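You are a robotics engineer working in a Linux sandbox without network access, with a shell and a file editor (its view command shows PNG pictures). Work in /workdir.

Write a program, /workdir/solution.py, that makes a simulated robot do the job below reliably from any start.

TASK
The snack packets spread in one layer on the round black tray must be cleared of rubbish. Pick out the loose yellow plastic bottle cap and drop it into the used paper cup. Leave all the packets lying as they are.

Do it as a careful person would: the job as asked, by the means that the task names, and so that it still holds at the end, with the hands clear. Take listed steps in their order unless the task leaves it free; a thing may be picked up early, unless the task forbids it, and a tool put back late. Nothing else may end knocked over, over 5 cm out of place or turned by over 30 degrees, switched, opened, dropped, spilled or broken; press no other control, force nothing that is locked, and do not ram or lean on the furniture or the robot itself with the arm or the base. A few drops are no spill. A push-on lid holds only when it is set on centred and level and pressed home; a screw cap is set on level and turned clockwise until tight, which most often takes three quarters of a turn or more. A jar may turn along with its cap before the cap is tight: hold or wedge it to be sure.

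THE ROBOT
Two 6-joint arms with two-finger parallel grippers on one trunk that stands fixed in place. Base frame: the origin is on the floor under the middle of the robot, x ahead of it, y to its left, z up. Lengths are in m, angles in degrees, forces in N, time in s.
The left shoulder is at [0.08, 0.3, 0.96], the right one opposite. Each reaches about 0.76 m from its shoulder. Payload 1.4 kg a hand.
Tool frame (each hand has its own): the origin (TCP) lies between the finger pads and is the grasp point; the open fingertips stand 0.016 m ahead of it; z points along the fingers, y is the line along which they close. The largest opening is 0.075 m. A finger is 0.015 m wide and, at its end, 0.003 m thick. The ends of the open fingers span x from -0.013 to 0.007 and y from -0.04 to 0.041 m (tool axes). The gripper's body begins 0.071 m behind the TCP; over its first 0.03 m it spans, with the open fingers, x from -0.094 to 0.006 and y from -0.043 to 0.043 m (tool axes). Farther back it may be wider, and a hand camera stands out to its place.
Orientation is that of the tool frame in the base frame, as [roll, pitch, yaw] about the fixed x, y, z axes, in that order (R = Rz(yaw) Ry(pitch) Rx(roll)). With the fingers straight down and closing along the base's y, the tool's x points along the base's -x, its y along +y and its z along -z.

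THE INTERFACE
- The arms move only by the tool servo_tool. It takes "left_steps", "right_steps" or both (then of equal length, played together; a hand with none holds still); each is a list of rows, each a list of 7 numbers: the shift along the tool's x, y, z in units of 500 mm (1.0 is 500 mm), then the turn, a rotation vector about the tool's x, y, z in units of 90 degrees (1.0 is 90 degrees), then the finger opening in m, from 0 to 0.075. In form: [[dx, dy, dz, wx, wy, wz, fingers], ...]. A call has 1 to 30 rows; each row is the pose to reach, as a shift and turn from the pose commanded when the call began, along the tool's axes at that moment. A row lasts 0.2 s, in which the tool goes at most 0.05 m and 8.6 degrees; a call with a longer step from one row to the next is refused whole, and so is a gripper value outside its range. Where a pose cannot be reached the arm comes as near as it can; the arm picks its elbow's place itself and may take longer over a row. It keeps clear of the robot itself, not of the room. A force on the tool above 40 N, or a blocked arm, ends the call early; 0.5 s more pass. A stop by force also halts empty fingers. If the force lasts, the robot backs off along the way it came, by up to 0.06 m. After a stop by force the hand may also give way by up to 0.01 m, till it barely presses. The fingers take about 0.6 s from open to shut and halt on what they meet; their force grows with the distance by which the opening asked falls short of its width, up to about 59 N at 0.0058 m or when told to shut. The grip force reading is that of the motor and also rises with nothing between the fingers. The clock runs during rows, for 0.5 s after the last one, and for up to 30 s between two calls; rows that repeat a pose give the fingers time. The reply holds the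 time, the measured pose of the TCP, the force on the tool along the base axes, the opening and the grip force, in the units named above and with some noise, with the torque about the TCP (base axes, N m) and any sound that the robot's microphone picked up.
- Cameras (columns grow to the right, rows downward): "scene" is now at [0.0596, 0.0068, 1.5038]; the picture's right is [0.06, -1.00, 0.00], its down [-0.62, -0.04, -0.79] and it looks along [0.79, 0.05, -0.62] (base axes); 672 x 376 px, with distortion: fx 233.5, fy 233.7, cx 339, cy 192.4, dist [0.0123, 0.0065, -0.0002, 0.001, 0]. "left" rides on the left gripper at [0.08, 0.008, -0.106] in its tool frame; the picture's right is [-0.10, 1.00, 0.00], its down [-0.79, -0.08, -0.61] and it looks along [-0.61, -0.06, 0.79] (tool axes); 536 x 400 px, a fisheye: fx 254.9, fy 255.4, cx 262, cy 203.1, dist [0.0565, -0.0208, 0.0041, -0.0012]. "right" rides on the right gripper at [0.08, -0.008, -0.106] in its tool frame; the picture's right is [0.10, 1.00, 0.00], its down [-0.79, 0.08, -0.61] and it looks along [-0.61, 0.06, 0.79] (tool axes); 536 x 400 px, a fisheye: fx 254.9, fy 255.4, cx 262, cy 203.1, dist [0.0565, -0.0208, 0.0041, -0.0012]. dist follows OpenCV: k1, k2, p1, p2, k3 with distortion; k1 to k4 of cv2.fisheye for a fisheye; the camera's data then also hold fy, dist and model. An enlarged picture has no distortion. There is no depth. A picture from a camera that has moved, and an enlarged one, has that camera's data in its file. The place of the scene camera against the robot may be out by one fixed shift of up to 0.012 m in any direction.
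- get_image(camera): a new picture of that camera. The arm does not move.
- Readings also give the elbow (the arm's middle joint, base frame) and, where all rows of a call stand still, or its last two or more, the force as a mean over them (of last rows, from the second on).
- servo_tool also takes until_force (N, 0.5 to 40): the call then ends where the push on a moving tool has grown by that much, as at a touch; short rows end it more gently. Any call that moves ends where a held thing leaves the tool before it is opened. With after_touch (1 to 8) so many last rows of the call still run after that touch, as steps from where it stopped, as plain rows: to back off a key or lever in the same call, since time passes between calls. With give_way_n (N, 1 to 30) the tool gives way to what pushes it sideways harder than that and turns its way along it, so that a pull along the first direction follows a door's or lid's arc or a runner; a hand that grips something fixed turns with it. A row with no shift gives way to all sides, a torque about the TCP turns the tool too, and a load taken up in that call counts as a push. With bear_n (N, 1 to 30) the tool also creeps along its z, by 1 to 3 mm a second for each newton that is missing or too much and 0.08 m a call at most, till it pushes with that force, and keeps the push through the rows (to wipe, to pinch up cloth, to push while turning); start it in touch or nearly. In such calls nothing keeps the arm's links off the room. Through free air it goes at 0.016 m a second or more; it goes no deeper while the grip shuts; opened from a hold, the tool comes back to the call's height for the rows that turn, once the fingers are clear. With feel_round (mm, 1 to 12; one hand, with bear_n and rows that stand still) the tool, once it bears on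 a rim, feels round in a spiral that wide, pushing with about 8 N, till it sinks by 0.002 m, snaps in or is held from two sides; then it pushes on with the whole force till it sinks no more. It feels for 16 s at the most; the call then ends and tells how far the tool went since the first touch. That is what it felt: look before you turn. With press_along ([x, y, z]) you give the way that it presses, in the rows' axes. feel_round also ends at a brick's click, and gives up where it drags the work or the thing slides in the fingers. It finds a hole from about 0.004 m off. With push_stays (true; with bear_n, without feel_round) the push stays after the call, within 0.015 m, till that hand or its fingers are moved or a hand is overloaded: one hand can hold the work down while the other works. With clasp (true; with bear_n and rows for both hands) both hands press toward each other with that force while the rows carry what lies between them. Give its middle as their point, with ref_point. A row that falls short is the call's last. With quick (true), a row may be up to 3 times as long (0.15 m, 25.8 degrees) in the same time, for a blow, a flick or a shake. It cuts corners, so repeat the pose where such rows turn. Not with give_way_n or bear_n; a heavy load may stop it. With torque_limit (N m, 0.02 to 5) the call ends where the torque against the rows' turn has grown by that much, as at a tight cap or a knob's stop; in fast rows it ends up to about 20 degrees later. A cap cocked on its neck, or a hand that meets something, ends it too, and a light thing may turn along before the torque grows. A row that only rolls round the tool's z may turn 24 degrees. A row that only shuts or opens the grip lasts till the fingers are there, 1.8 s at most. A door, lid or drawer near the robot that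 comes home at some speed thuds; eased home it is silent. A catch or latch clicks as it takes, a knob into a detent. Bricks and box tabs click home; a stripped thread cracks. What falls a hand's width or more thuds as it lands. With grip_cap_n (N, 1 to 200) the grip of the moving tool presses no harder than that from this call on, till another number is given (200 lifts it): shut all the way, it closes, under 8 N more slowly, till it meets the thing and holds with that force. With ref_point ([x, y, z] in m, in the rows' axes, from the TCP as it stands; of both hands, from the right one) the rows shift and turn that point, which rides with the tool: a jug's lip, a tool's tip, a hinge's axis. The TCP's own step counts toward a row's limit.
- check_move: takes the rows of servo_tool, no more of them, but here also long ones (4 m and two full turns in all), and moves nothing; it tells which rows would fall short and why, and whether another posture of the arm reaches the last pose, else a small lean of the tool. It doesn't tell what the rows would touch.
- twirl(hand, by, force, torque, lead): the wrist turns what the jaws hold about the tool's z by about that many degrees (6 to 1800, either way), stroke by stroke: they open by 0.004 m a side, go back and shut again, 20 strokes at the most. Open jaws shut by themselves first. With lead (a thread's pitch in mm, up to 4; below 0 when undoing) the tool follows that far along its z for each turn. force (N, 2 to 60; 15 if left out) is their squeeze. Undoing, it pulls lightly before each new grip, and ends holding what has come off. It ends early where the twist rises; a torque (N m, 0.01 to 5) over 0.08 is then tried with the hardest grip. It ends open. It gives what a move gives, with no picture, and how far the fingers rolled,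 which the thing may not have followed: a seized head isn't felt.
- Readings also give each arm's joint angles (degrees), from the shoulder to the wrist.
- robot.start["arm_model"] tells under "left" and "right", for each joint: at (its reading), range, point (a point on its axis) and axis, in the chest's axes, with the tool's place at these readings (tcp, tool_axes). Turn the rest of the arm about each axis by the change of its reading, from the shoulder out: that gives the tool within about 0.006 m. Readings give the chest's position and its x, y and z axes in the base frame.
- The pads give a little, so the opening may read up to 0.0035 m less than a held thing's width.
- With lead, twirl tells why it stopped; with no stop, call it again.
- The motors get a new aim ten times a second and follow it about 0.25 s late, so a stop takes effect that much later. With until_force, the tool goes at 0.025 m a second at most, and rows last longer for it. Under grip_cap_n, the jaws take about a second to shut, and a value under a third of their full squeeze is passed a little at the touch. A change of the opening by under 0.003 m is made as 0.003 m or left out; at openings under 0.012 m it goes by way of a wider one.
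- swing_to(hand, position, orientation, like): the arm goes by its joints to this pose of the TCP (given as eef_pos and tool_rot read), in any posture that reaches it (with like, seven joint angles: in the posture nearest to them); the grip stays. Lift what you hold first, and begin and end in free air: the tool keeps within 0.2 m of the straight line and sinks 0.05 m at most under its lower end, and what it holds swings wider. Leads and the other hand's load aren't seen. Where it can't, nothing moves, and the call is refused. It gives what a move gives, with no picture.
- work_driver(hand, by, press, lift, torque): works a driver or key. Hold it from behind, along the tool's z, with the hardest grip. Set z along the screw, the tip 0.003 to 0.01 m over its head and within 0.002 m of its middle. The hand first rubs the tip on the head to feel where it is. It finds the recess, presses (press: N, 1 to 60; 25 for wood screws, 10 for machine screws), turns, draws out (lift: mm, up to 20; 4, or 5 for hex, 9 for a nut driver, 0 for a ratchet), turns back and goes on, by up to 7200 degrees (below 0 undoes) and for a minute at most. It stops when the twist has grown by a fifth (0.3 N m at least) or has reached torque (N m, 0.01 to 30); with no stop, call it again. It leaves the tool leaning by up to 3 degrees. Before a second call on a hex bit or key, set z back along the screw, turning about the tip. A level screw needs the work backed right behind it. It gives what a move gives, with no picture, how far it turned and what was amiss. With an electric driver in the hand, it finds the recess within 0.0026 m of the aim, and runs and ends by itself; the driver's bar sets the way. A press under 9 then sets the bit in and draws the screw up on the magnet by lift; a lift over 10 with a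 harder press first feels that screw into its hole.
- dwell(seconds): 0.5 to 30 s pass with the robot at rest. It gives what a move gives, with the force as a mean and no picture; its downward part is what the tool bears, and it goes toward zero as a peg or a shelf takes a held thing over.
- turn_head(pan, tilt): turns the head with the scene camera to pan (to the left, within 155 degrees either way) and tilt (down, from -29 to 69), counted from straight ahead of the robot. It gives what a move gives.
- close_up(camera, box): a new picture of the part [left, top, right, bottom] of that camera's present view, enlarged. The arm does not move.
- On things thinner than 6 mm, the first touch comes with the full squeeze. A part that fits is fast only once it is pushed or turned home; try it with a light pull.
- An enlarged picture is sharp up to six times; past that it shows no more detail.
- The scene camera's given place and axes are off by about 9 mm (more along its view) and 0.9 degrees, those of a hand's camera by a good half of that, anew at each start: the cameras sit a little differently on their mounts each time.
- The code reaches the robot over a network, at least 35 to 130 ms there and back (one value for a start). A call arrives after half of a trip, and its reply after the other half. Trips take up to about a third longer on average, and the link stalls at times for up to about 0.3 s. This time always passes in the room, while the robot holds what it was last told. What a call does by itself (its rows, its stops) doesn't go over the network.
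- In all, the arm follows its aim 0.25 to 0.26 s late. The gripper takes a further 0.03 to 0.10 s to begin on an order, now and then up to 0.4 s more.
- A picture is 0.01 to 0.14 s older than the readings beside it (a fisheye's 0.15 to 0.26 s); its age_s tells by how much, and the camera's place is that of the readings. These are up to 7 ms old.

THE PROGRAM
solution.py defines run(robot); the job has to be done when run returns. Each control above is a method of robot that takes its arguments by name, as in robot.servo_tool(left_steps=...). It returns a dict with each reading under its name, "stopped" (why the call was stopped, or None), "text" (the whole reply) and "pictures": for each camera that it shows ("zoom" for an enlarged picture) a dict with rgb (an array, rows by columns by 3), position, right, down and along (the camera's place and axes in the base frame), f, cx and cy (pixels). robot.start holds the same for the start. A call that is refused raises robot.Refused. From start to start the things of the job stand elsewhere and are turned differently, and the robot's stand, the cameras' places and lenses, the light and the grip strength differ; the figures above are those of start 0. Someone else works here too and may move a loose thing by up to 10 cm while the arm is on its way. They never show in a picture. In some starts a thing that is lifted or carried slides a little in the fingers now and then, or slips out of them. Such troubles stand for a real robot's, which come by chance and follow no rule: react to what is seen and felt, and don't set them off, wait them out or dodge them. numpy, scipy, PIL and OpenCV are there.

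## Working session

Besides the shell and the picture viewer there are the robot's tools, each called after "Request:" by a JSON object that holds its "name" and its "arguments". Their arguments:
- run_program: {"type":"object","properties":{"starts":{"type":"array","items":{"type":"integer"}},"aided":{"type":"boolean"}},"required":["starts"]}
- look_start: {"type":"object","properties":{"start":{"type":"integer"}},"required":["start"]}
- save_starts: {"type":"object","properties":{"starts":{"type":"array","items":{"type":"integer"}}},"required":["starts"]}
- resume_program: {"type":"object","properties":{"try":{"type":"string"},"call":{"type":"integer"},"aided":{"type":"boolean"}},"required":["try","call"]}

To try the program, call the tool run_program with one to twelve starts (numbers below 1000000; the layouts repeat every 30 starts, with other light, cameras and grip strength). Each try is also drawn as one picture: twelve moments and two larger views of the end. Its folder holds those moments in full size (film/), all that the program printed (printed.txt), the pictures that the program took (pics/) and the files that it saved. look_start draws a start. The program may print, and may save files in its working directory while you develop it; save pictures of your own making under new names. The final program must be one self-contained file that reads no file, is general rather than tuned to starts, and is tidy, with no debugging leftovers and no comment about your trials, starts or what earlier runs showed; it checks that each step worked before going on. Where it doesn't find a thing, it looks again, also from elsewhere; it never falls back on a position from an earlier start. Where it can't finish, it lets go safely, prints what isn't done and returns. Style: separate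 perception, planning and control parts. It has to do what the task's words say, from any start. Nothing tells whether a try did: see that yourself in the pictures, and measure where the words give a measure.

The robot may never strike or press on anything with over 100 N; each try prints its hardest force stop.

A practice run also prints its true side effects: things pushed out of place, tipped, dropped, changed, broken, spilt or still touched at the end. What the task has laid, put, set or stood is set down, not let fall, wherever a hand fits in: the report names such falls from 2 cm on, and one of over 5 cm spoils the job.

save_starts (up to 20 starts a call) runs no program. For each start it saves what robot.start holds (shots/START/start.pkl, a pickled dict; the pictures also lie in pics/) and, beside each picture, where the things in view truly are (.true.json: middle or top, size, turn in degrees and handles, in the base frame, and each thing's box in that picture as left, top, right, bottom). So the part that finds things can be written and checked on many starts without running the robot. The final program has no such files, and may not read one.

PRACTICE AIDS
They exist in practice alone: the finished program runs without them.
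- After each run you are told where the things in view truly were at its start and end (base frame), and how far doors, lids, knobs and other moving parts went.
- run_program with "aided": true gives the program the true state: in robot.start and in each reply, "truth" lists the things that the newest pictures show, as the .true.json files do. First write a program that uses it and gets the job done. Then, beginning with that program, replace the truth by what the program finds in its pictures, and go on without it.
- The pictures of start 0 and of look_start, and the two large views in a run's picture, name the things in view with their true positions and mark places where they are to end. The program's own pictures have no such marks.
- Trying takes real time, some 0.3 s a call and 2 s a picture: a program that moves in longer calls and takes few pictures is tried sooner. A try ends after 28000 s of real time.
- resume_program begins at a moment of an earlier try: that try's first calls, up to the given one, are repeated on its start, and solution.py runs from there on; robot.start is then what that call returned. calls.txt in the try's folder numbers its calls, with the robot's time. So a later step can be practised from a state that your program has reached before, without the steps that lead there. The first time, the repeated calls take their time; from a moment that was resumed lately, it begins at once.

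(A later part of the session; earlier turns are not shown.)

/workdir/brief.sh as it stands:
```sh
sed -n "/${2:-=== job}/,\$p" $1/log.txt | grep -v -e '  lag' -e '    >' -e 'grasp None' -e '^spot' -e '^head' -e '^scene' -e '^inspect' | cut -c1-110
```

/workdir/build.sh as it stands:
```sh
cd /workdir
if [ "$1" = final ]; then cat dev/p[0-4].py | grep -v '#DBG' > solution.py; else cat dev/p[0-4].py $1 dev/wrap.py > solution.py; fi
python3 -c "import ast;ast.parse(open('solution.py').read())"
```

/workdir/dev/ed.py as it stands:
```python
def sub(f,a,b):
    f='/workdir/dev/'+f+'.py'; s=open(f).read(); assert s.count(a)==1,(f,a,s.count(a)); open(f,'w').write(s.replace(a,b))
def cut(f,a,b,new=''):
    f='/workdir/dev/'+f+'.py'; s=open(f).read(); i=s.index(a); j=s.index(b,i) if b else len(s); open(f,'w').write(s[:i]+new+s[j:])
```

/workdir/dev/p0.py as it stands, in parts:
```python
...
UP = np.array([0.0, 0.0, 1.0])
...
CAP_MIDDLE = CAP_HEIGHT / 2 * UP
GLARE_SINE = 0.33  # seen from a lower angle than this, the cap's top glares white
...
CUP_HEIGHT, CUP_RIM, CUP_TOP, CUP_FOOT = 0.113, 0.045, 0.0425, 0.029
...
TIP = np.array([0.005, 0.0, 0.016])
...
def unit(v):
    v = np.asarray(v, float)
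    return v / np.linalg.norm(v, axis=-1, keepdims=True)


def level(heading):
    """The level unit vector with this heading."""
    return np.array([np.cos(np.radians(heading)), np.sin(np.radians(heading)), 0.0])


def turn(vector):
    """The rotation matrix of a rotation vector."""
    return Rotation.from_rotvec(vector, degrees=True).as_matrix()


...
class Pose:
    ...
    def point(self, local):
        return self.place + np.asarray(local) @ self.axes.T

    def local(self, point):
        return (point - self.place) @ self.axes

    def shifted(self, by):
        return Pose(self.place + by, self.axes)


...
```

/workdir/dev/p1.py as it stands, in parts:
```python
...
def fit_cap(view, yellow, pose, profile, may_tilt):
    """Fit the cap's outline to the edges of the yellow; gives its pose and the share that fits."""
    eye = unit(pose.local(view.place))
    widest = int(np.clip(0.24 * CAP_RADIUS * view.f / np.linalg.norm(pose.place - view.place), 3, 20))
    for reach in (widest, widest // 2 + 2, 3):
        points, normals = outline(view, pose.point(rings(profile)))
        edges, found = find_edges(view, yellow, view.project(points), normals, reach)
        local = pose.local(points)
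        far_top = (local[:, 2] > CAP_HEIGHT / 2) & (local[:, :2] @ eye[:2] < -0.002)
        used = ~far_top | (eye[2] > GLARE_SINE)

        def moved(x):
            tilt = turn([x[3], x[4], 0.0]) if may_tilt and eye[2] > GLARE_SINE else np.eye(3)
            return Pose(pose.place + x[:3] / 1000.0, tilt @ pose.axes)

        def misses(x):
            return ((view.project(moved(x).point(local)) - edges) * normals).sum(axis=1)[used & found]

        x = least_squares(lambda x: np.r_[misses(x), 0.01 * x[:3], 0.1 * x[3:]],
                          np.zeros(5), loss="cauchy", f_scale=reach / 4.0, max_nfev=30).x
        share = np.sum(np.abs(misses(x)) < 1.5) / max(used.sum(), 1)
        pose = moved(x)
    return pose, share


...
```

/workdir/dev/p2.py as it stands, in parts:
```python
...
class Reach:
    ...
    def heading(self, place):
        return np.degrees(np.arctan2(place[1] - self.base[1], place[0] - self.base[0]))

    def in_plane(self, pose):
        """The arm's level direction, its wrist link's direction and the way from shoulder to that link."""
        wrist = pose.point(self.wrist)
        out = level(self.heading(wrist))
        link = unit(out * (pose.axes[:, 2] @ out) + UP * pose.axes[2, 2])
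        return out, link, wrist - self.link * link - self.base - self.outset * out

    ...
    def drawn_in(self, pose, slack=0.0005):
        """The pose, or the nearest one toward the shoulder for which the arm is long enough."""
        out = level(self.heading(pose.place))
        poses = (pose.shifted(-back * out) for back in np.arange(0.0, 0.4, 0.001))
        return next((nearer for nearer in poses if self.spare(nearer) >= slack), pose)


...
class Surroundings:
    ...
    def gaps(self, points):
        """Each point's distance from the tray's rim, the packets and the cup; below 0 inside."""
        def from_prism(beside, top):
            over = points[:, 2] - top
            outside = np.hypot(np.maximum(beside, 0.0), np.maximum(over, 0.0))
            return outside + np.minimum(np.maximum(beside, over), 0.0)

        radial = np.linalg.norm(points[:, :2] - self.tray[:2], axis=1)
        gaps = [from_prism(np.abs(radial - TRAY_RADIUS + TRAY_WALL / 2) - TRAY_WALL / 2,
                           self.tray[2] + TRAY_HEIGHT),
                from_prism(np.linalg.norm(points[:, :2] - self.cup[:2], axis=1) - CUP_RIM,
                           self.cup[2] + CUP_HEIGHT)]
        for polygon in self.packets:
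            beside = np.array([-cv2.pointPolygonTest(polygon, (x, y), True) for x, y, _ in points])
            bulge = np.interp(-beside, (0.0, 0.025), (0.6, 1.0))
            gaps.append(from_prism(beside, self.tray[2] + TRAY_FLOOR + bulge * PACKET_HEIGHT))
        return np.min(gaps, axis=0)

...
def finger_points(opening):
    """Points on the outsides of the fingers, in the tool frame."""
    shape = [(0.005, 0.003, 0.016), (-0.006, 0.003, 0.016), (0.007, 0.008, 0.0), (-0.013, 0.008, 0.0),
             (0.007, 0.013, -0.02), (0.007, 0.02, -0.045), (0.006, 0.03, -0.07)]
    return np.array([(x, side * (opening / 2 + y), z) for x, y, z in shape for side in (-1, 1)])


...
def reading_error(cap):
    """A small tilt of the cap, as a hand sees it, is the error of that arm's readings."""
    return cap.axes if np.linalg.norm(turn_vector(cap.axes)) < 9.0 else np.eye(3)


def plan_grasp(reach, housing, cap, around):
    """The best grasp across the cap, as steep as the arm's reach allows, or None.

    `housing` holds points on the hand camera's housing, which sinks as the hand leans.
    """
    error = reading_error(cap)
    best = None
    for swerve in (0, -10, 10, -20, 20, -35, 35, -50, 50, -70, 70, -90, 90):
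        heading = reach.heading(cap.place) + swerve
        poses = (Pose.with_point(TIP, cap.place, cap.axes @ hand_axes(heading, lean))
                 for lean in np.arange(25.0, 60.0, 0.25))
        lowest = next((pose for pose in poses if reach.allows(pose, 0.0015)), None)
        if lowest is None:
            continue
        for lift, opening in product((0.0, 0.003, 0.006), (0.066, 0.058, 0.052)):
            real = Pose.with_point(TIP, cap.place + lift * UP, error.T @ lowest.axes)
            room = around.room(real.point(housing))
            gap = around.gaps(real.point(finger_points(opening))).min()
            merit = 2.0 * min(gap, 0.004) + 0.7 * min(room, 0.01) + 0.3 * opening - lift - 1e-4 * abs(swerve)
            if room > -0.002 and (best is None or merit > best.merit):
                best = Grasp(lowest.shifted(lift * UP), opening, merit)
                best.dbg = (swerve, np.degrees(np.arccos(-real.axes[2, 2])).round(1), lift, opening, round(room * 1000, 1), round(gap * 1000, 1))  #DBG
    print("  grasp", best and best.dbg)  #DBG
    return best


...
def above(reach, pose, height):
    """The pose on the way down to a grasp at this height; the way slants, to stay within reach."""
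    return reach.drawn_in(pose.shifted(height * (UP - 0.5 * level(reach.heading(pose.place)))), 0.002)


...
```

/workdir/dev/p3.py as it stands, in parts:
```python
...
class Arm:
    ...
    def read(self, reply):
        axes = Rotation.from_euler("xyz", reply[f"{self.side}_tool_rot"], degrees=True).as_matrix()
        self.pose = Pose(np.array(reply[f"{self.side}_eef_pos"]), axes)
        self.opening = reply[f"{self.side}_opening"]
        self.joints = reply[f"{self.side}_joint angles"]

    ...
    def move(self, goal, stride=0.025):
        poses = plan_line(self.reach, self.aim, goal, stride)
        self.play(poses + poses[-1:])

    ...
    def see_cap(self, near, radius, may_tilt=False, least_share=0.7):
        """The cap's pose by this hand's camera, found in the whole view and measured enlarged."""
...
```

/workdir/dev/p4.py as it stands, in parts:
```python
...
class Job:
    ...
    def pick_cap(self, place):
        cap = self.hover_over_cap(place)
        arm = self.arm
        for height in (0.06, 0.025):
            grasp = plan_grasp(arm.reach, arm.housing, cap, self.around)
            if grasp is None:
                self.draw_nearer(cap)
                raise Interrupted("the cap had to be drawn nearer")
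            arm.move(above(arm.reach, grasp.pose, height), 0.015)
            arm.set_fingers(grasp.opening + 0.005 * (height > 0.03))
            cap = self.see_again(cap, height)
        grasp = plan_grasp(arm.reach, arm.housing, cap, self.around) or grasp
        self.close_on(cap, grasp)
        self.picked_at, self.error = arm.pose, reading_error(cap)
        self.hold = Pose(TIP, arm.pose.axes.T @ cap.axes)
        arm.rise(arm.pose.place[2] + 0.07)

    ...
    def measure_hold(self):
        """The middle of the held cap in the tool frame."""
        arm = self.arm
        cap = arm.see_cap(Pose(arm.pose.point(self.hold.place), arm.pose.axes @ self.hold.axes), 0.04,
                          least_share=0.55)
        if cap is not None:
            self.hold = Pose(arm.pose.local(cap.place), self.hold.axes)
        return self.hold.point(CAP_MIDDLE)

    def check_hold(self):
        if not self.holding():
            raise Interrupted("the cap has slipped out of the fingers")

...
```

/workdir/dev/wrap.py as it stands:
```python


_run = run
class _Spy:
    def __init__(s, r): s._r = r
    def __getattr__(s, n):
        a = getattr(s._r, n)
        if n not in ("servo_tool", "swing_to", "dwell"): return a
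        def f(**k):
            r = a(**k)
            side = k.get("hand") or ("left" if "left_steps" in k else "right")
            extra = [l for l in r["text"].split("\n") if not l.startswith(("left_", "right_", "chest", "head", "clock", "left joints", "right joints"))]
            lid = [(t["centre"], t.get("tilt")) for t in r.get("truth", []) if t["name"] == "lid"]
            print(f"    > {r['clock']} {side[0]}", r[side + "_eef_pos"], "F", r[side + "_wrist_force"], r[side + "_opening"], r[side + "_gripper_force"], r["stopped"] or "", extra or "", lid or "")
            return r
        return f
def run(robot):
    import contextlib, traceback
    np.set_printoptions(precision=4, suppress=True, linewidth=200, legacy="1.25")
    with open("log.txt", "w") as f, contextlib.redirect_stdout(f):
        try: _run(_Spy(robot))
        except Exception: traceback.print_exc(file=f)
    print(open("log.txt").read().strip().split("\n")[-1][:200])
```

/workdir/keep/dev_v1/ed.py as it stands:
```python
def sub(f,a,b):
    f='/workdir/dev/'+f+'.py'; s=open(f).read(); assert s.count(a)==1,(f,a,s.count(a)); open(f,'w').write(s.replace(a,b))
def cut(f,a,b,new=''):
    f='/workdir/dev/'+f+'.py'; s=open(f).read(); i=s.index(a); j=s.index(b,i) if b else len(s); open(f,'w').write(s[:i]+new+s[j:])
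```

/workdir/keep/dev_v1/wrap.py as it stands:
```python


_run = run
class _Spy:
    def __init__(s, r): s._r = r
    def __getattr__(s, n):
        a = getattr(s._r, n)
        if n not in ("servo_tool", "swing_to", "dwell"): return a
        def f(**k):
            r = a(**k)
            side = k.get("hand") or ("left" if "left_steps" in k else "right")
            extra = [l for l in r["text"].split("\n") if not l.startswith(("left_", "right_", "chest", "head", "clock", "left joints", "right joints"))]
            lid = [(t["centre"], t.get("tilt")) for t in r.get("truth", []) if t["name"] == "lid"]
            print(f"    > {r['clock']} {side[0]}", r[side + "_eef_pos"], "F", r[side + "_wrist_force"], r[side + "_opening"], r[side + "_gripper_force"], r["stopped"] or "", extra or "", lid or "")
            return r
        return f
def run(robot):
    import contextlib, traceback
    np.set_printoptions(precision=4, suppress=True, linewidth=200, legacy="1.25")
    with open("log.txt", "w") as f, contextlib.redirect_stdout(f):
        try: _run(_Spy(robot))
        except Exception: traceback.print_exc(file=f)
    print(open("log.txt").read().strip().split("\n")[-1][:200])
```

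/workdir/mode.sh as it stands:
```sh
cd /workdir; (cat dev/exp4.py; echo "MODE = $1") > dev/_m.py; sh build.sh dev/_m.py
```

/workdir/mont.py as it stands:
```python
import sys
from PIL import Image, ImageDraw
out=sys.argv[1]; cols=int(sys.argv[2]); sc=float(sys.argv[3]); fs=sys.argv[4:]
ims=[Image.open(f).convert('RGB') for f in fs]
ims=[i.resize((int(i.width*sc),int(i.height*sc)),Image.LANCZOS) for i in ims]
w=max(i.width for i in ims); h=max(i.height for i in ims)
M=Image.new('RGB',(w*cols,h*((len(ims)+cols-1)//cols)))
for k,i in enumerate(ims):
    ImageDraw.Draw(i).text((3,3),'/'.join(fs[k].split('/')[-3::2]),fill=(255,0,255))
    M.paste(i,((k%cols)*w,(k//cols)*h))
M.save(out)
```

View /workdir/runs/021_start34/film.png

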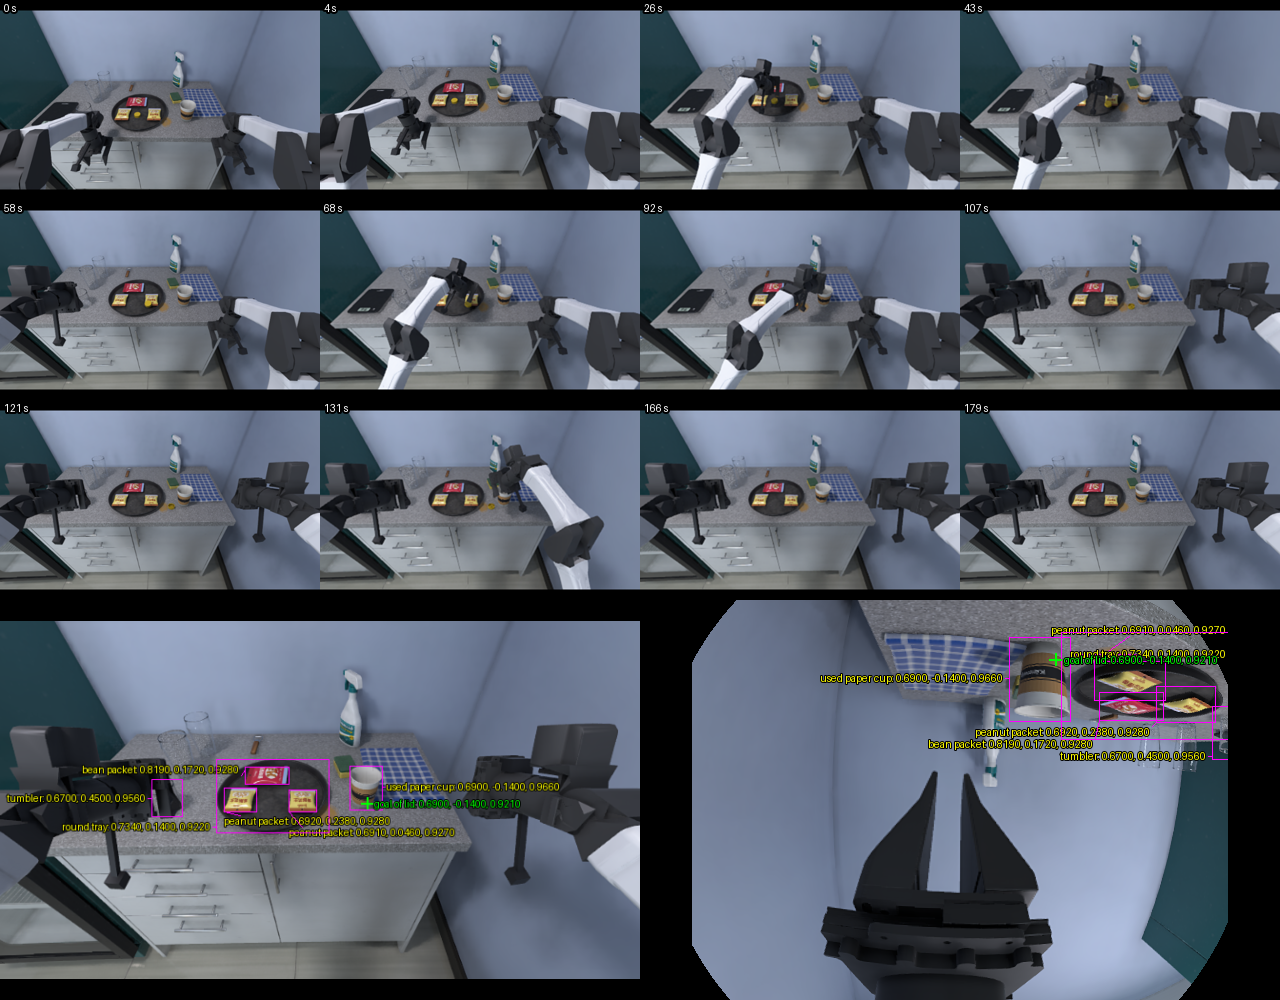

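```bash
cd /workdir && A=runs/021_start34/pics; ls $A | grep png | sed -n '30,80p' | tr '\n' ' '; python3 mont.py /tmp/m.png 3 0.7 $A/08[0-9]_zoom.png $A/09[0-4]_zoom.png $A/1[23]?_right.png; grep -n -A75 'cap \[ 0.6436' runs/021_start34/log.txt | cut -c1-150 | head -50
```

```text
065_zoom.png 067_left.png 068_zoom.png 069_zoom.png 073_left.png 074_zoom.png 078_left.png 079_zoom.png 083_left.png 084_zoom.png 088_left.png 089_zoom.png 090_zoom.png 092_left.png 093_zoom.png 094_left.png 097_left.png 099_left.png 106_scene.png 107_zoom.png 114_right.png 119_scene.png 120_zoom.png 122_scene.png 123_zoom.png 125_scene.png 126_zoom.png 128_right.png 130_zoom.png 132_zoom.png 135_right.png 136_zoom.png 137_zoom.png 140_right.png 141_zoom.png 145_right.png 146_zoom.png 149_right.png 150_zoom.png 154_right.png 155_zoom.png 156_zoom.png 159_right.png 160_zoom.png 161_right.png 164_right.png 166_right.png 173_scene.png 174_zoom.png 176_right.png 143:cap [ 0.6436 -0.0786  0.91  ] [-2.5 -0.2  0. ] [-71.7 -36.3 145.1] (0.82, 0.51, 'INV')
144-spot [ 0.6571 -0.0781  0.9097] 0.9178478152973517 (0.97, 0.53, 'INV')
145-bias [-5.0198 -1.3215 -7.8383] tray [0.0913 0.2133 0.    ]
146-  grasp (-35, 45.8, 0.0, 0.052, 20.1, 4.6)
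147-    > 135.1 r [0.6078, -0.089, 0.9888] F [-5.0, -3.9, -2.5] 0.0749 0.1   [([0.64, -0.076, 0.917], 180)]
148-      lag [-0.1 -2.1  4.2] [ 0.2 -0.4  0.5]
149-    > 137.3 r [0.6088, -0.0888, 0.9853] F [-1.7, -1.8, -0.5] 0.0569 0.1   [([0.64, -0.076, 0.917], 180)]
150-      lag [ 0.9 -1.9  0.7] [0.2 0.  0.1]
151-cap [ 0.6429 -0.0748  0.9134] [-2.7 -1.5 -0. ] [-24.9 -19.1  57.1] (0.81, 0.57, 'INV')
152-  grasp (-35, 45.0, 0.0, 0.052, 22.1, 4.4)
153-    > 139.5 r [0.6219, -0.0793, 0.958] F [-3.7, -3.8, 0.4] 0.0569 0.1   [([0.64, -0.076, 0.917], 180)]
154-      lag [-1.5 -2.4  5. ] [ 0.3  0.3 -0.1]
155-    > 141.4 r [0.6236, -0.0787, 0.9535] F [1.3, 0.5, 0.6] 0.0509 0.1   [([0.64, -0.076, 0.917], 180)]
156-      lag [ 0.2 -1.8  0.5] [ 0.1 -0.1 -0.1]
157-cap [ 0.6442 -0.0727  0.9132] [-2.7 -1.5 -0. ] [-12.   -9.7  25.7] (0.85, 0.56, 'INV')
158-  grasp (-35, 45.5, 0.0, 0.052, 20.8, 4.4)
159-    > 144.2 r [0.6363, -0.072, 0.9317] F [-2.2, -1.3, 0.8] 0.0509 0.1   [([0.64, -0.076, 0.917], 180)]
160-      lag [ 0.2 -1.8  6.1] [ 0.3 -0.4 -0.2]
161-    > 145.6 r [0.6368, -0.0714, 0.9313] F [-2.3, -2.3, -0.2] 0.048 0.0   [([0.64, -0.076, 0.917], 180)]
162-      lag [ 0.7 -1.2  5.7] [ 0.1 -0.3 -0.2]
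163-cap [ 0.6416 -0.0709  0.9141] [-2.7 -1.5 -0. ] [ 3.4 -3.2  2.5] (0.85, 0.52, 'INV')
164-    > 148.1 r [0.6383, -0.0703, 0.9296] F [5.8, 1.8, 1.5] 0.0398 14.4   [([0.641, -0.075, 0.918], 180)]
165-      lag [ 2.2 -0.1  4. ] [ 0.4 -0.8 -0. ]
166-    > 150.1 r [0.6033, -0.0848, 0.9854] F [1.7, 0.0, -2.0] 0.0396 13.4   [([0.604, -0.088, 0.971], 178)]
167-      lag [  1.5  -0.9 -14.2] [-0.6  1.3  0.3]
168-cap [ 0.6054 -0.0846  0.9686] [-3.6  0.5  0.4] [ 5.6 -3.   2. ] (0.91, 0.57, 'INV')
169-head cup None
170-    > 152.8 r [0.5613, -0.1011, 1.0717] F [3.4, 1.1, 1.0] 0.0394 12.0   [([0.563, -0.103, 1.058], 176)]
171-      lag [ 3.   0.1 -5.4] [-0.3  0.5  0.2]
172-    > 154.9 r [0.599, -0.1607, 1.0731] F [5.1, 0.5, 1.8] 0.0391 11.3   [([0.6, -0.16, 1.064], 174)]
173-      lag [ 0.2  1.4 -7.7] [-0.2  1.  -0.1]
174-cap [ 0.6055 -0.1578  1.0582] [ -0.5 -11.   28.1] [ 3.6 -2.1  1.3] (0.88, 0.52, 'U')
175-cup [ 0.7025 -0.1384  0.9046] 0.76
176-miss [98.3938 19.6734 -0.    ] 0.04791132043469669
177-    > 157.1 r [0.6957, -0.1389, 1.0708] F [-6.8, -1.5, -2.3] 0.0391 11.0   [([0.698, -0.139, 1.063], 167)]
178-      lag [-0.9  2.3  6.2] [ 0.1 -0.6  0.1]
179-cup [ 0.6998 -0.1332  0.9041] 0.89
180-miss [-1.852   2.9016 -0.    ] 0.046882245653974905
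181-    > 158.2 r [0.6945, -0.1374, 1.053] F [-0.4, -0.2, 1.3] 0.0391 11.0   [([0.697, -0.139, 1.044], 171)]
182-      lag [-0.3 -0.3  3.7] [ 0.2 -0.5 -0. ]
183-cup [ 0.6983 -0.1305  0.9061] 0.87
184-miss [-1.7865  4.1647 -0.    ] 0.0267432868594588
185-    > 159.9 r [0.6945, -0.1367, 1.0529] F [-4.1, -0.8, -1.8] 0.0602 0.1  ['heard: thud'] [([0.697, -0.139, 0.922], 180)]
186-      lag [-0.3  0.4  3.6] [ 0.2 -0.5  0.1]
187-    > 161.4 r [0.6754, -0.1419, 1.0771] F [0.6, 0.0, -2.7] 0.0602 0.0   [([0.697, -0.139, 0.922], 180)]
188-      lag [  2.9   0.9 -12.2] [-0.2  1.   0.1]
189-    > 164.0 r [0.4429, -0.2984, 1.1342] F [2.1, -0.2, 2.2] 0.0602 0.0   [([0.697, -0.139, 0.922], 180)]
190-      lag [2.9 1.6 4.1] [ 0.  -0.8 -0.2]
191-    > 164.8 r [0.4426, -0.2989, 1.1322] F [3.2, 0.5, 4.1] 0.0602 0.0   [([0.697, -0.139, 0.922], 180)]
192-head cup [ 0.6921 -0.1322  0.9141]
```

View /tmp/m.png

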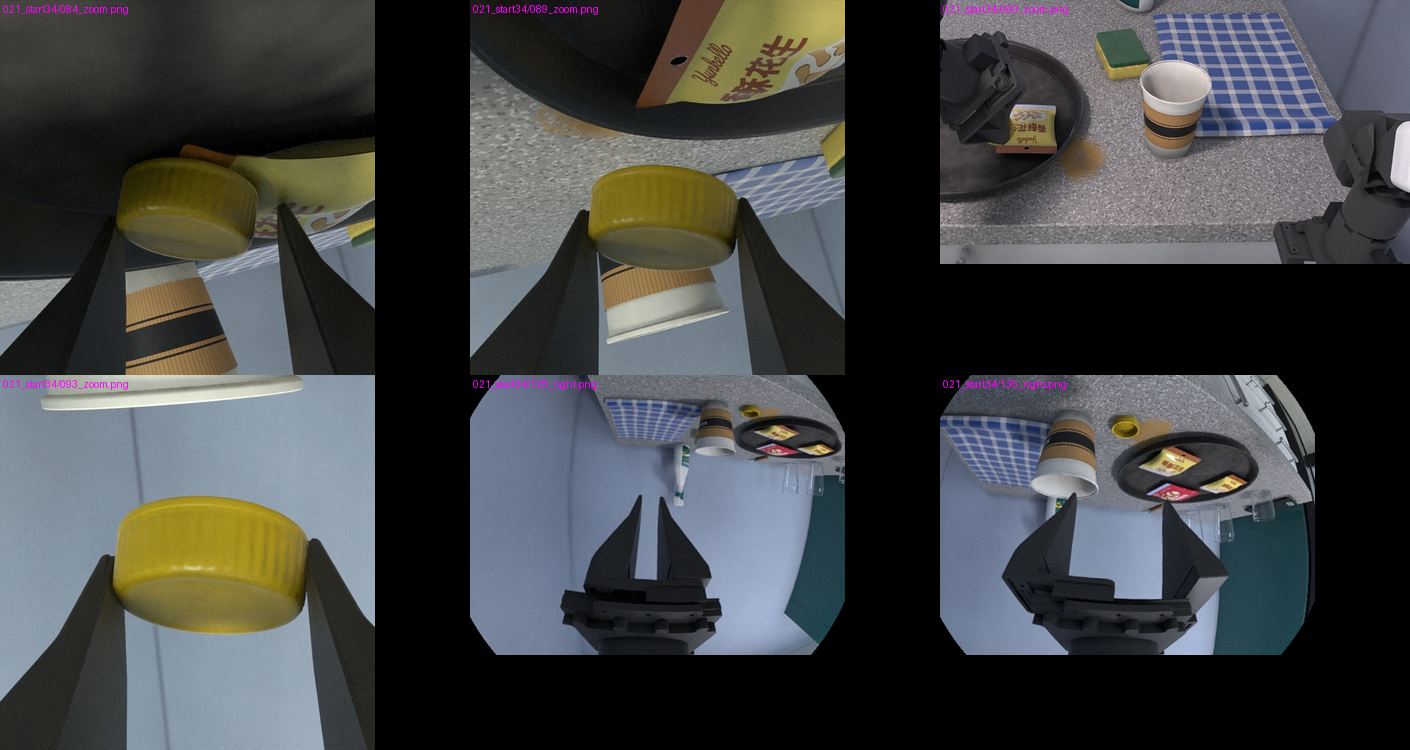

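```bash
cd /workdir && python3 - <<'E'
exec(open('dev/ed.py').read())
sub('p1','''    eye = unit(pose.local(view.place))
    widest''','''    eye = unit(pose.local(view.place))
    toward = pose.axes @ unit(eye * (1.0, 1.0, 0.0))
    hinges = may_tilt * np.array([toward, np.cross(pose.axes[:, 2], toward) * (eye[2] > GLARE_SINE)])
    widest''')
sub('p1','''            tilt = turn([x[3], x[4], 0.0]) if may_tilt and eye[2] > GLARE_SINE else np.eye(3)
            return Pose(pose.place + x[:3] / 1000.0, tilt @ pose.axes)''','''            return Pose(pose.place + x[:3] / 1000.0, turn(x[3:] @ hinges) @ pose.axes)''')
cut('p4','''        cap = arm.see_cap(Pose(arm.pose.point(self.hold''','    def check_hold','''        cap = arm.see_cap(Pose(arm.pose.point(self.hold.place), arm.pose.axes @ self.hold.axes), 0.04, may_tilt=True)
        if cap is not None and np.all(np.abs(arm.pose.local(cap.place) - TIP) < (0.02, 0.008, 0.02)):
            self.hold = Pose(arm.pose.local(cap.place), arm.pose.axes.T @ cap.axes)
        return self.hold.point(CAP_MIDDLE)

''')
sub('p2','''- CUP_RIM,
''','''- CUP_RIM - 0.008,
''')
sub('p2','''    error = reading_error(cap)
    best = None
''','''    error = reading_error(cap)
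    way_down = np.outer((0.0, 0.03, 0.06, 0.09), reach.way_up(cap.place))
    best = None
''')
sub('p2','''            gap = around.gaps(real.point(finger_points(opening))).min()''','''            gap = around.gaps(np.vstack(way_down[:, None] + real.point(finger_points(opening)))).min()''')
sub('p2','''    def in_plane(self''','''    def way_up(self, place):
        """The way in which the hand leaves a place; it slants back, to stay within reach."""
        return UP - 0.5 * level(self.heading(place))

    def in_plane(self''')
sub('p2','''    """The pose on the way down to a grasp at this height; the way slants, to stay within reach."""
    return reach.drawn_in(pose.shifted(height * (UP - 0.5 * level(reach.heading(pose.place)))), 0.002)''','''    """The pose at this height on the way down to another."""
    return reach.drawn_in(pose.shifted(height * reach.way_up(pose.place)), 0.002)''')
sub('p4','''            arm.move(above(arm.reach, grasp.pose, height), 0.015)
''','''            arm.fingers = min(arm.fingers, grasp.opening + 0.009)
            arm.move(above(arm.reach, grasp.pose, height), 0.015)
''')
E
sed -i 's/if t\["name"\] == "lid"\]/if t["name"] in ("lid", "used paper cup")]/' dev/wrap.py
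sh mode.sh '("slip",(0.615,-0.05,1.06),78)'
```

```text
(no output)
```

Request:
{"name": "run_program", "arguments": {"starts": [36,42,45,47], "aided": true}}

```text
start 36: the program ran to its end; ended at 150 s after 161 calls; force stops 0; side effects: none; picture: runs/022_start36/film.png
truly, at the start (base frame, m): lid middle [0.64, 0.15, 0.921], turned 0.0 degrees; used paper cup middle [0.62, -0.15, 0.967], turned 0.0 degrees; peanut packet middle [0.641, 0.238, 0.928], turned 90.0 degrees; peanut packet middle [0.641, 0.045, 0.928], turned 90.0 degrees; bean packet middle [0.768, 0.172, 0.928], turned 1.0 degrees; tumbler middle [0.62, 0.45, 0.956], turned 0.0 degrees; round tray middle [0.683, 0.14, 0.922], turned 0.0 degrees; kitchen scale tare button middle [0.564, 0.595, 0.929], slid to -0.0 (shut 0.0, open 0.002); top counter drawer middle [0.725, 0.47, 0.778], slid to 0.0 (shut 0.0, open 0.475); tea towel middle [0.8, -0.287, 0.913], its own corners [[0.967, -0.401, 0.911], [0.965, -0.396, 0.913], [0.958, -0.397, 0.914], [0.954, -0.397, 0.916]], 26% lying open; kitchen scale middle [0.65, 0.65, 0.919], turned -90.0 degrees; counter cupboard door middle [0.527, -0.109, 0.51], turned to 0.0 degrees (shut 0.0, open 94.0); pint glass middle [0.8, 0.46, 0.985], turned 0.0 degrees; second counter drawer middle [0.725, 0.47, 0.635], slid to 0.0 (shut 0.0, open 0.475)
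truly, at the end (base frame, m): lid middle [0.72, -0.112, 0.917], turned 135.0 degrees; used paper cup middle [0.62, -0.15, 0.967], turned 0.0 degrees; peanut packet middle [0.641, 0.238, 0.928], turned 90.0 degrees; peanut packet middle [0.641, 0.045, 0.928], turned 90.0 degrees; bean packet middle [0.768, 0.172, 0.928], turned 1.0 degrees; tumbler middle [0.62, 0.45, 0.956], turned 0.0 degrees; round tray middle [0.683, 0.14, 0.922], turned 0.0 degrees; kitchen scale tare button middle [0.564, 0.595, 0.929], slid to -0.0 (shut 0.0, open 0.002); tea towel middle [0.8, -0.287, 0.913], its own corners [[0.967, -0.401, 0.911], [0.965, -0.396, 0.913], [0.958, -0.397, 0.914], [0.954, -0.397, 0.916]], 26% lying open; pint glass middle [0.8, 0.46, 0.985], turned 0.0 degrees
truly, parts that move: kitchen scale tare button slides from 0 (shut) to 2 (open) mm: -0 at the start, -0 to -0 on the way, -0 at the end; top counter drawer slides from 0 (shut) to 475 (open) mm: 0 at the start, 0 to 0 on the way, 0 at the end; counter cupboard door turns from 0 (shut) to 94 (open) degrees: 0 at the start, 0 to 0 on the way, 0 at the end; second counter drawer slides from 0 (shut) to 475 (open) mm: 0 at the start, 0 to 0 on the way, 0 at the end; spray bottle trigger turns from 0 (shut) to 20 (open) degrees: -0 at the start, -0 to -0 on the way, -0 at the end
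Not done too many attempts went wrong

start 42: the program ran to its end; ended at 190 s after 163 calls; force stops 0; side effects: spare peanuts on the floor; spare peanuts was pushed out of place; spare peanuts was dropped, not set down; picture: runs/022_start42/film.png
truly, at the start (base frame, m): lid middle [0.64, 0.1, 0.921], turned 0.0 degrees; used paper cup middle [0.62, -0.2, 0.967], turned 0.0 degrees; peanut packet middle [0.641, 0.188, 0.928], turned 90.0 degrees; peanut packet middle [0.641, -0.005, 0.928], turned 90.0 degrees; bean packet middle [0.768, 0.122, 0.928], turned 1.0 degrees; tumbler middle [0.62, 0.4, 0.956], turned 0.0 degrees; kitchen scale tare button middle [0.564, 0.545, 0.929], slid to -0.0 (shut 0.0, open 0.002); round tray middle [0.683, 0.09, 0.922], turned 0.0 degrees; top counter drawer middle [0.725, 0.42, 0.778], slid to 0.0 (shut 0.0, open 0.475); kitchen scale middle [0.65, 0.6, 0.919], turned -90.0 degrees; tea towel middle [0.8, -0.337, 0.913], its own corners [[0.967, -0.451, 0.911], [0.965, -0.446, 0.913], [0.958, -0.447, 0.914], [0.954, -0.447, 0.916]], 26% lying open; counter cupboard door middle [0.527, -0.159, 0.51], turned to 0.0 degrees (shut 0.0, open 94.0); pint glass middle [0.8, 0.41, 0.985], turned 0.0 degrees; second counter drawer middle [0.725, 0.42, 0.635], slid to 0.0 (shut 0.0, open 0.475)
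truly, at the end (base frame, m): lid middle [0.723, -0.068, 0.921], turned -9.0 degrees; used paper cup middle [0.62, -0.2, 0.967], turned 0.0 degrees; peanut packet middle [0.642, 0.164, 0.928], turned 93.0 degrees; peanut packet middle [0.372, -0.267, 0.014]; bean packet middle [0.77, 0.101, 0.928], turned 2.0 degrees; tumbler middle [0.62, 0.4, 0.956], turned 0.0 degrees; kitchen scale tare button middle [0.564, 0.545, 0.929], slid to -0.0 (shut 0.0, open 0.002); round tray middle [0.686, 0.067, 0.922], turned 2.0 degrees; pint glass middle [0.8, 0.41, 0.985], turned 0.0 degrees; kitchen scale middle [0.65, 0.6, 0.919], turned -90.0 degrees; tea towel middle [0.8, -0.337, 0.913], its own corners [[0.967, -0.451, 0.911], [0.965, -0.446, 0.913], [0.958, -0.447, 0.914], [0.954, -0.447, 0.916]], 26% lying open
truly, parts that move: kitchen scale tare button slides from 0 (shut) to 2 (open) mm: -0 at the start, -0 to -0 on the way, -0 at the end; top counter drawer slides from 0 (shut) to 475 (open) mm: 0 at the start, 0 to 0 on the way, 0 at the end; counter cupboard door turns from 0 (shut) to 94 (open) degrees: 0 at the start, 0 to 0 on the way, 0 at the end; second counter drawer slides from 0 (shut) to 475 (open) mm: 0 at the start, 0 to 0 on the way, 0 at the end; spray bottle trigger turns from 0 (shut) to 20 (open) degrees: -0 at the start, -0 to -0 on the way, -0 at the end
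Not done the cap is out of reach

start 45: the program ran to its end; ended at 178 s after 210 calls; force stops 0; side effects: none; picture: runs/022_start45/film.png
truly, at the start (base frame, m): lid middle [0.69, 0.15, 0.921], turned 0.0 degrees; used paper cup middle [0.67, -0.15, 0.967], turned 0.0 degrees; peanut packet middle [0.691, 0.238, 0.928], turned 90.0 degrees; peanut packet middle [0.691, 0.045, 0.928], turned 90.0 degrees; bean packet middle [0.818, 0.172, 0.928], turned 1.0 degrees; tumbler middle [0.67, 0.45, 0.956], turned 0.0 degrees; kitchen scale tare button middle [0.614, 0.595, 0.929], slid to -0.0 (shut 0.0, open 0.002); round tray middle [0.733, 0.14, 0.922], turned 0.0 degrees; top counter drawer middle [0.775, 0.47, 0.778], slid to 0.0 (shut 0.0, open 0.475)
truly, at the end (base frame, m): lid middle [0.721, -0.116, 0.917], turned -23.0 degrees; used paper cup middle [0.67, -0.15, 0.967], turned 0.0 degrees; peanut packet middle [0.692, 0.238, 0.928], turned 90.0 degrees; peanut packet middle [0.692, 0.045, 0.928], turned 90.0 degrees; bean packet middle [0.819, 0.172, 0.928], turned 1.0 degrees; tumbler middle [0.67, 0.45, 0.956], turned 0.0 degrees; round tray middle [0.734, 0.14, 0.922], turned 0.0 degrees
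truly, parts that move: kitchen scale tare button slides from 0 (shut) to 2 (open) mm: -0 at the start, -0 to -0 on the way, -0 at the end; top counter drawer slides from 0 (shut) to 475 (open) mm: 0 at the start, 0 to 0 on the way, 0 at the end; second counter drawer slides from 0 (shut) to 475 (open) mm: 0 at the start, 0 to 0 on the way, 0 at the end
Not done too many attempts went wrong

start 47: the program ran to its end; ended at 134 s after 121 calls; force stops 0; side effects: none; picture: runs/022_start47/film.png
truly, at the start (base frame, m): lid middle [0.69, 0.15, 0.921], turned 0.0 degrees; used paper cup middle [0.67, -0.15, 0.967], turned 0.0 degrees; peanut packet middle [0.691, 0.238, 0.928], turned 90.0 degrees; peanut packet middle [0.691, 0.045, 0.928], turned 90.0 degrees; bean packet middle [0.818, 0.172, 0.928], turned 1.0 degrees; tumbler middle [0.67, 0.45, 0.956], turned 0.0 degrees; kitchen scale tare button middle [0.614, 0.595, 0.929], slid to -0.0 (shut 0.0, open 0.002); round tray middle [0.733, 0.14, 0.922], turned 0.0 degrees; top counter drawer middle [0.775, 0.47, 0.778], slid to 0.0 (shut 0.0, open 0.475)
truly, at the end (base frame, m): lid middle [0.678, -0.139, 0.923], turned 94.0 degrees; used paper cup middle [0.679, -0.144, 0.967], turned -19.0 degrees; peanut packet middle [0.691, 0.238, 0.928], turned 90.0 degrees; peanut packet middle [0.691, 0.045, 0.928], turned 90.0 degrees; bean packet middle [0.818, 0.172, 0.928], turned 1.0 degrees; tumbler middle [0.67, 0.45, 0.956], turned 0.0 degrees; round tray middle [0.733, 0.14, 0.922], turned 0.0 degrees
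truly, parts that move: kitchen scale tare button slides from 0 (shut) to 2 (open) mm: -0 at the start, -0 to -0 on the way, -0 at the end; top counter drawer slides from 0 (shut) to 475 (open) mm: 0 at the start, 0 to 0 on the way, 0 at the end; second counter drawer slides from 0 (shut) to 475 (open) mm: 0 at the start, 0 to 0 on the way, 0 at the end; counter cupboard door turns from 0 (shut) to 94 (open) degrees: 0 at the start, 0 to 0 on the way, 0 at the end; spray bottle trigger turns from 0 (shut) to 20 (open) degrees: -0 at the start, -0 to -0 on the way, -0 at the end
The cap is in the cup.
```

```bash
cd /workdir && for s in 36 45 47; do echo "--- $s"; sh brief.sh runs/022_start$s '=== harness done' | head -24; done; echo --- 42; sh brief.sh runs/022_start42 '=== harness done'
```

```text
--- 36
=== harness done
Starting afresh: the cap has slipped out of the fingers.
shift [-4.1  5.5 -7.8] [ 1.5 -0.   1.5 -0.8 -1.6  1.  -1.5 -0.3]
cap None
Starting afresh: the hand's camera does not show the cap.
cap None
Starting afresh: the hand's camera does not show the cap.
cap None
Starting afresh: the hand's camera does not show the cap.
cap None
Starting afresh: the hand's camera does not show the cap.
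cap None
Starting afresh: the hand's camera does not show the cap.
cap None
Starting afresh: the hand's camera does not show the cap.
cap None
Starting afresh: the hand's camera does not show the cap.
Not done too many attempts went wrong
--- 45
=== harness done
Starting afresh: the cap has slipped out of the fingers.
shift [-0.3 -7.6  2.7] [-0.4  0.   0.1 -0.3  0.2  0.9  0.1 -0.6]
cap None
Starting afresh: the hand's camera does not show the cap.
cap None
Starting afresh: the hand's camera does not show the cap.
cap None
Starting afresh: the hand's camera does not show the cap.
cap None
Starting afresh: the hand's camera does not show the cap.
cap None
Starting afresh: the hand's camera does not show the cap.
cap None
Starting afresh: the hand's camera does not show the cap.
cap None
Starting afresh: the hand's camera does not show the cap.
Not done too many attempts went wrong
--- 47
=== harness done
Starting afresh: the cap has slipped out of the fingers.
shift [0.1 3.8 6.1] [ 1.1  0.7  0.2 -0.6 -0.9  1.  -0.3 -1.2]
cap None
Starting afresh: the hand's camera does not show the cap.
cap [ 0.6911 -0.0603  0.9188] [-1.4 -3.1  0. ] [-106.5  -53.5  138.4] (0.82, 0.51, 'INV')
bias [1.6103 5.8046 4.7768] tray [0.0395 0.2001 0.    ]
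  grasp (-20, 50.5, 0.0, 0.052, 10.0, -14.2)
cap [ 0.6875 -0.0623  0.9183] [-1.6 -1.8  0. ] [-22.5 -13.3  58.9] (0.83, 0.54, 'INV')
  grasp (-20, 50.7, 0.0, 0.052, 9.4, -14.1)
cap [ 0.6872 -0.0613  0.9189] [-1.6 -1.8  0. ] [-10.7  -7.7  19.8] (0.83, 0.5, 'INV')
  grasp (-20, 50.7, 0.0, 0.052, 9.4, -14.2)
cap [ 0.6875 -0.0608  0.9177] [-1.6 -1.8  0. ] [ 0.5 -2.   5.2] (0.8, 0.47, 'INV')
cap [ 0.6536 -0.0784  0.9778] [-2.4 -0.3  0.1] [0.7 0.7 0.6] (0.79, 0.53, 'INV')
cap [ 0.6058 -0.1569  1.0606] [ 1.  -4.6 13.9] [-5.8 -0.9  2.2] (0.85, 0.5, 'U')
cup [ 0.6967 -0.1548  0.9293] 0.82
miss [91.4166  2.2151 -0.    ] 0.025786577402098873
cup [ 0.6962 -0.1597  0.9306] 0.86
miss [ 0.0087 -7.4179 -0.    ] 0.042600123703722556
cup [ 0.6917 -0.1602  0.9284] 0.83
miss [-3.8742 -0.7616 -0.    ] 0.022907099638736148
in cup 0.15640318
The cap is in the cup.
--- 42
=== harness done
Starting afresh: the cap has slipped out of the fingers.
shift [-0.8  2.9 -3. ] [ 0.   0.2 -0.1  0.   0.  -0.   0.1 -0.2]
cap [ 0.6919 -0.0501  0.9191] [29.8  7.8 -1.5] [-136.3    8.5  128.5] (0.94, 0.59, 'INV')
bias [-19.4423   2.9198   3.9181] tray [-0.0273  0.138  -0.004 ]
  grasp (-20, 50.3, 0.0, 0.066, 14.6, -3.7)
cap [ 0.6986 -0.0545  0.921 ] [29.4  6.9 -1.7] [-44.7  24.6  55.4] (0.83, 0.58, 'INV')
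  grasp (-20, 51.2, 0.0, 0.066, 11.3, -3.7)
cap [ 0.7021 -0.0548  0.9209] [29.4  6.9 -1.7] [-18.4  12.2  22.4] (0.85, 0.53, 'INV')
  grasp (-20, 51.9, 0.0, 0.066, 9.8, -3.7)
cap None
cap None
cap None
cap None
Starting afresh: the fingers did not close on the cap.
cap [ 0.6773 -0.0682  0.9092] [0.2 1.5 0. ] [-111.   -47.5  149.1] (0.88, 0.55, 'INV')
bias [ -1.4248   4.9323 -11.712 ] tray [-0.0018  0.1361 -0.004 ]
  grasp (10, 48.3, 0.0, 0.052, 7.5, -13.4)
cap None
  grasp (10, 48.3, 0.0, 0.052, 7.5, -13.4)
cap None
  grasp (10, 48.3, 0.0, 0.052, 7.5, -13.4)
cap None
cap None
Starting afresh: the fingers did not close on the cap.
cap [ 0.7203 -0.0657  0.9076] [-0.7  2.4  0.1] [-156.5  -59.2  141.1] (0.92, 0.58, 'INV')
bias [  0.9586   4.7894 -13.3792] tray [-0.0404  0.1315 -0.004 ]
Not done the cap is out of reach
```

View /workdir/runs/022_start42/film.png

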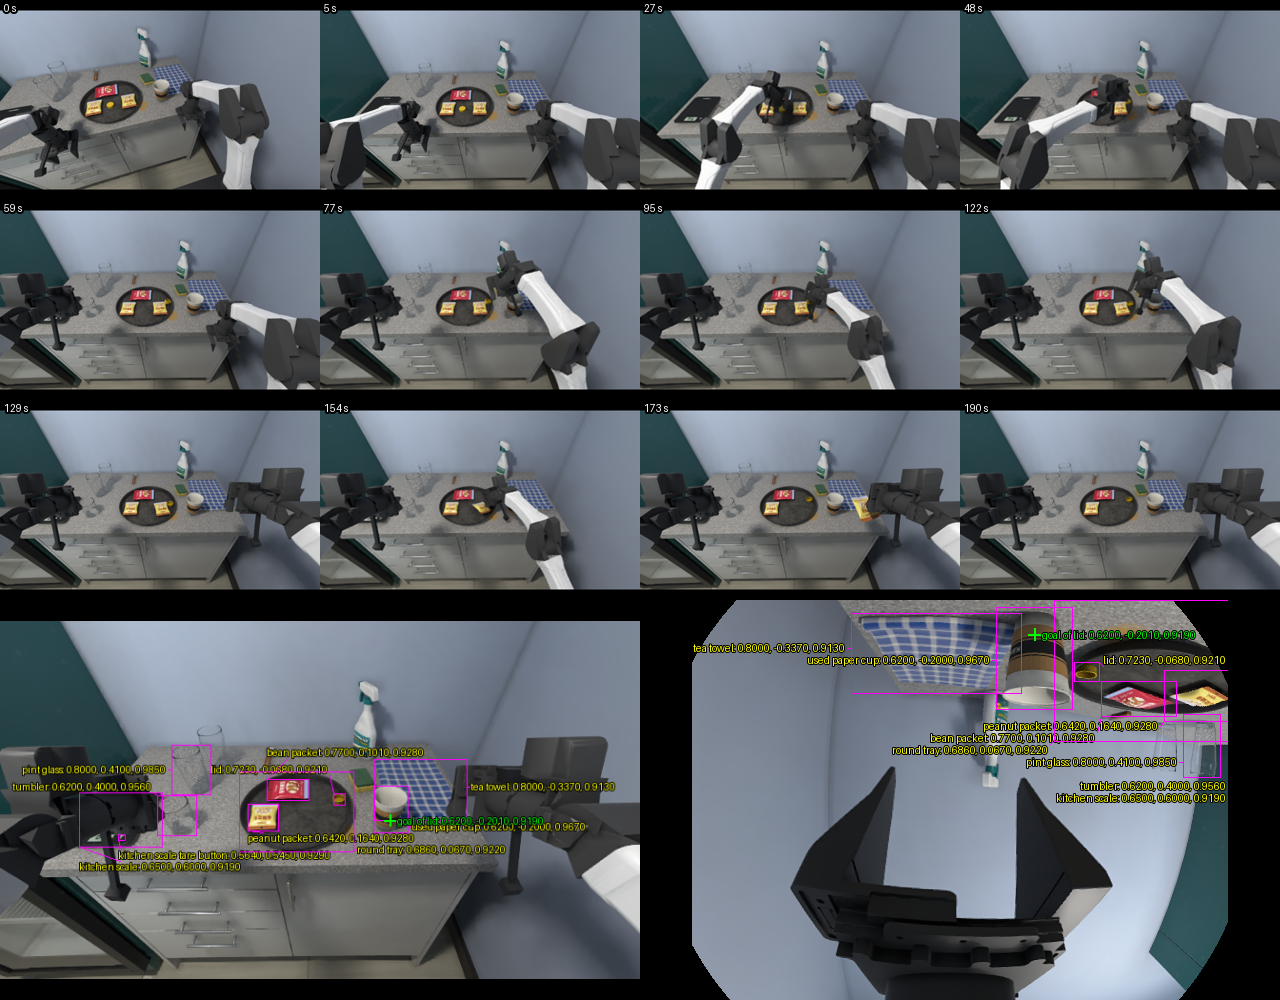

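```bash
cd /workdir && grep -A60 'cap \[ 0.6773' runs/022_start42/log.txt | grep -v lag | cut -c1-150 | head -30; A=runs/022_start42/pics;  python3 mont.py /tmp/m.png 3 0.7 $A/1[1-4]?_right.png
```

```text
cap [ 0.6773 -0.0682  0.9092] [0.2 1.5 0. ] [-111.   -47.5  149.1] (0.88, 0.55, 'INV')
spot [ 0.6764 -0.0729  0.9231] 0.920944410614262 (0.94, 0.58, 'U')
bias [ -1.4248   4.9323 -11.712 ] tray [-0.0018  0.1361 -0.004 ]
  grasp (10, 48.3, 0.0, 0.052, 7.5, -13.4)
    > 136.7 r [0.6399, -0.0823, 0.9853] F [-6.2, -1.1, -1.8] 0.0602 0.1   [([0.681, -0.07, 0.921], 180), ([0.62, -0.2, 0.967], 1)]
    > 138.1 r [0.6409, -0.0827, 0.9866] F [-6.9, -1.1, -2.5] 0.0572 0.0   [([0.681, -0.07, 0.921], 180), ([0.62, -0.2, 0.967], 1)]
cap None
  grasp (10, 48.3, 0.0, 0.052, 7.5, -13.4)
    > 141.2 r [0.6568, -0.0762, 0.958] F [-2.7, -0.8, 0.3] 0.0572 0.0   [([0.681, -0.07, 0.921], 180), ([0.62, -0.2, 0.967], 1)]
    > 142.8 r [0.6582, -0.0761, 0.9526] F [-5.3, -1.5, -1.0] 0.0513 0.1   [([0.681, -0.07, 0.921], 180), ([0.62, -0.2, 0.967], 1)]
cap None
  grasp (10, 48.3, 0.0, 0.052, 7.5, -13.4)
    > 146.1 r [0.6699, -0.0724, 0.9354] F [-5.3, -1.5, 0.3] 0.0513 0.1   [([0.685, -0.065, 0.921], 180), ([0.62, -0.2, 0.967], 1)]
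    > 147.4 r [0.67, -0.0718, 0.9336] F [-6.8, -3.0, 0.4] 0.0483 0.1   [([0.684, -0.063, 0.921], 180), ([0.62, -0.2, 0.967], 1)]
cap None
    > 149.9 r [0.6707, -0.0712, 0.9334] F [4.7, 1.8, 0.9] 0.0521 0.0   [([0.684, -0.063, 0.921], 180), ([0.62, -0.2, 0.967], 1)]
    > 150.9 r [0.6687, -0.0727, 0.9334] F [2.4, 1.2, -0.3] 0.0521 0.0   [([0.683, -0.064, 0.921], 180), ([0.62, -0.2, 0.967], 1)]
    > 152.3 r [0.6726, -0.0713, 0.931] F [4.3, 1.6, 3.8] 0.0521 0.2   [([0.683, -0.064, 0.921], 180), ([0.62, -0.2, 0.967], 1)]
    > 153.8 r [0.6725, -0.0709, 0.9309] F [-2.4, -0.2, 2.2] 0.0491 0.1   [([0.683, -0.064, 0.921], 180), ([0.62, -0.2, 0.967], 1)]
cap None
    > 160.7 r [0.6763, -0.0684, 0.9286] F [3.3, 1.5, 2.3] 0.0 40.7   [([0.721, -0.065, 0.921], 180), ([0.62, -0.2, 0.967], 1)]
    > 162.4 r [0.6743, -0.0701, 0.9272] F [0.4, 0.2, 0.0] 0.0516 0.1   [([0.723, -0.068, 0.921], 180), ([0.62, -0.2, 0.967], 1)]
Starting afresh: the fingers did not close on the cap.
    > 165.6 r [0.6016, -0.097, 1.0573] F [-0.3, 0.0, -2.2] 0.0516 0.1   [([0.723, -0.068, 0.921], 180), ([0.62, -0.2, 0.967], 1)]
    > 168.0 r [0.441, -0.2987, 1.1315] F [2.8, 0.0, 3.0] 0.0516 0.1   [([0.723, -0.068, 0.921], 180), ([0.62, -0.2, 0.967], 1)]
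    > 168.7 r [0.4409, -0.2988, 1.1297] F [2.6, 1.9, 3.9] 0.0516 0.2   [([0.723, -0.068, 0.921], 180), ([0.62, -0.2, 0.967], 1)]
head cup [ 0.6161 -0.2008  0.9169]
spot [ 0.7195 -0.0704  0.921 ] 0.920944410614262 (0.99, 0.6, 'INV')
scene [0.679  0.061  0.9169] [ 0.7195 -0.0705  0.9209] [ 0.6161 -0.2008  0.9169] 2
    > 175.9 r [0.5639, -0.1254, 1.0714] F [-6.2, -3.2, -3.5] 0.0745 0.1   [([0.723, -0.068, 0.921], 180), ([0.62, -0.2, 0.967], 1)]
```

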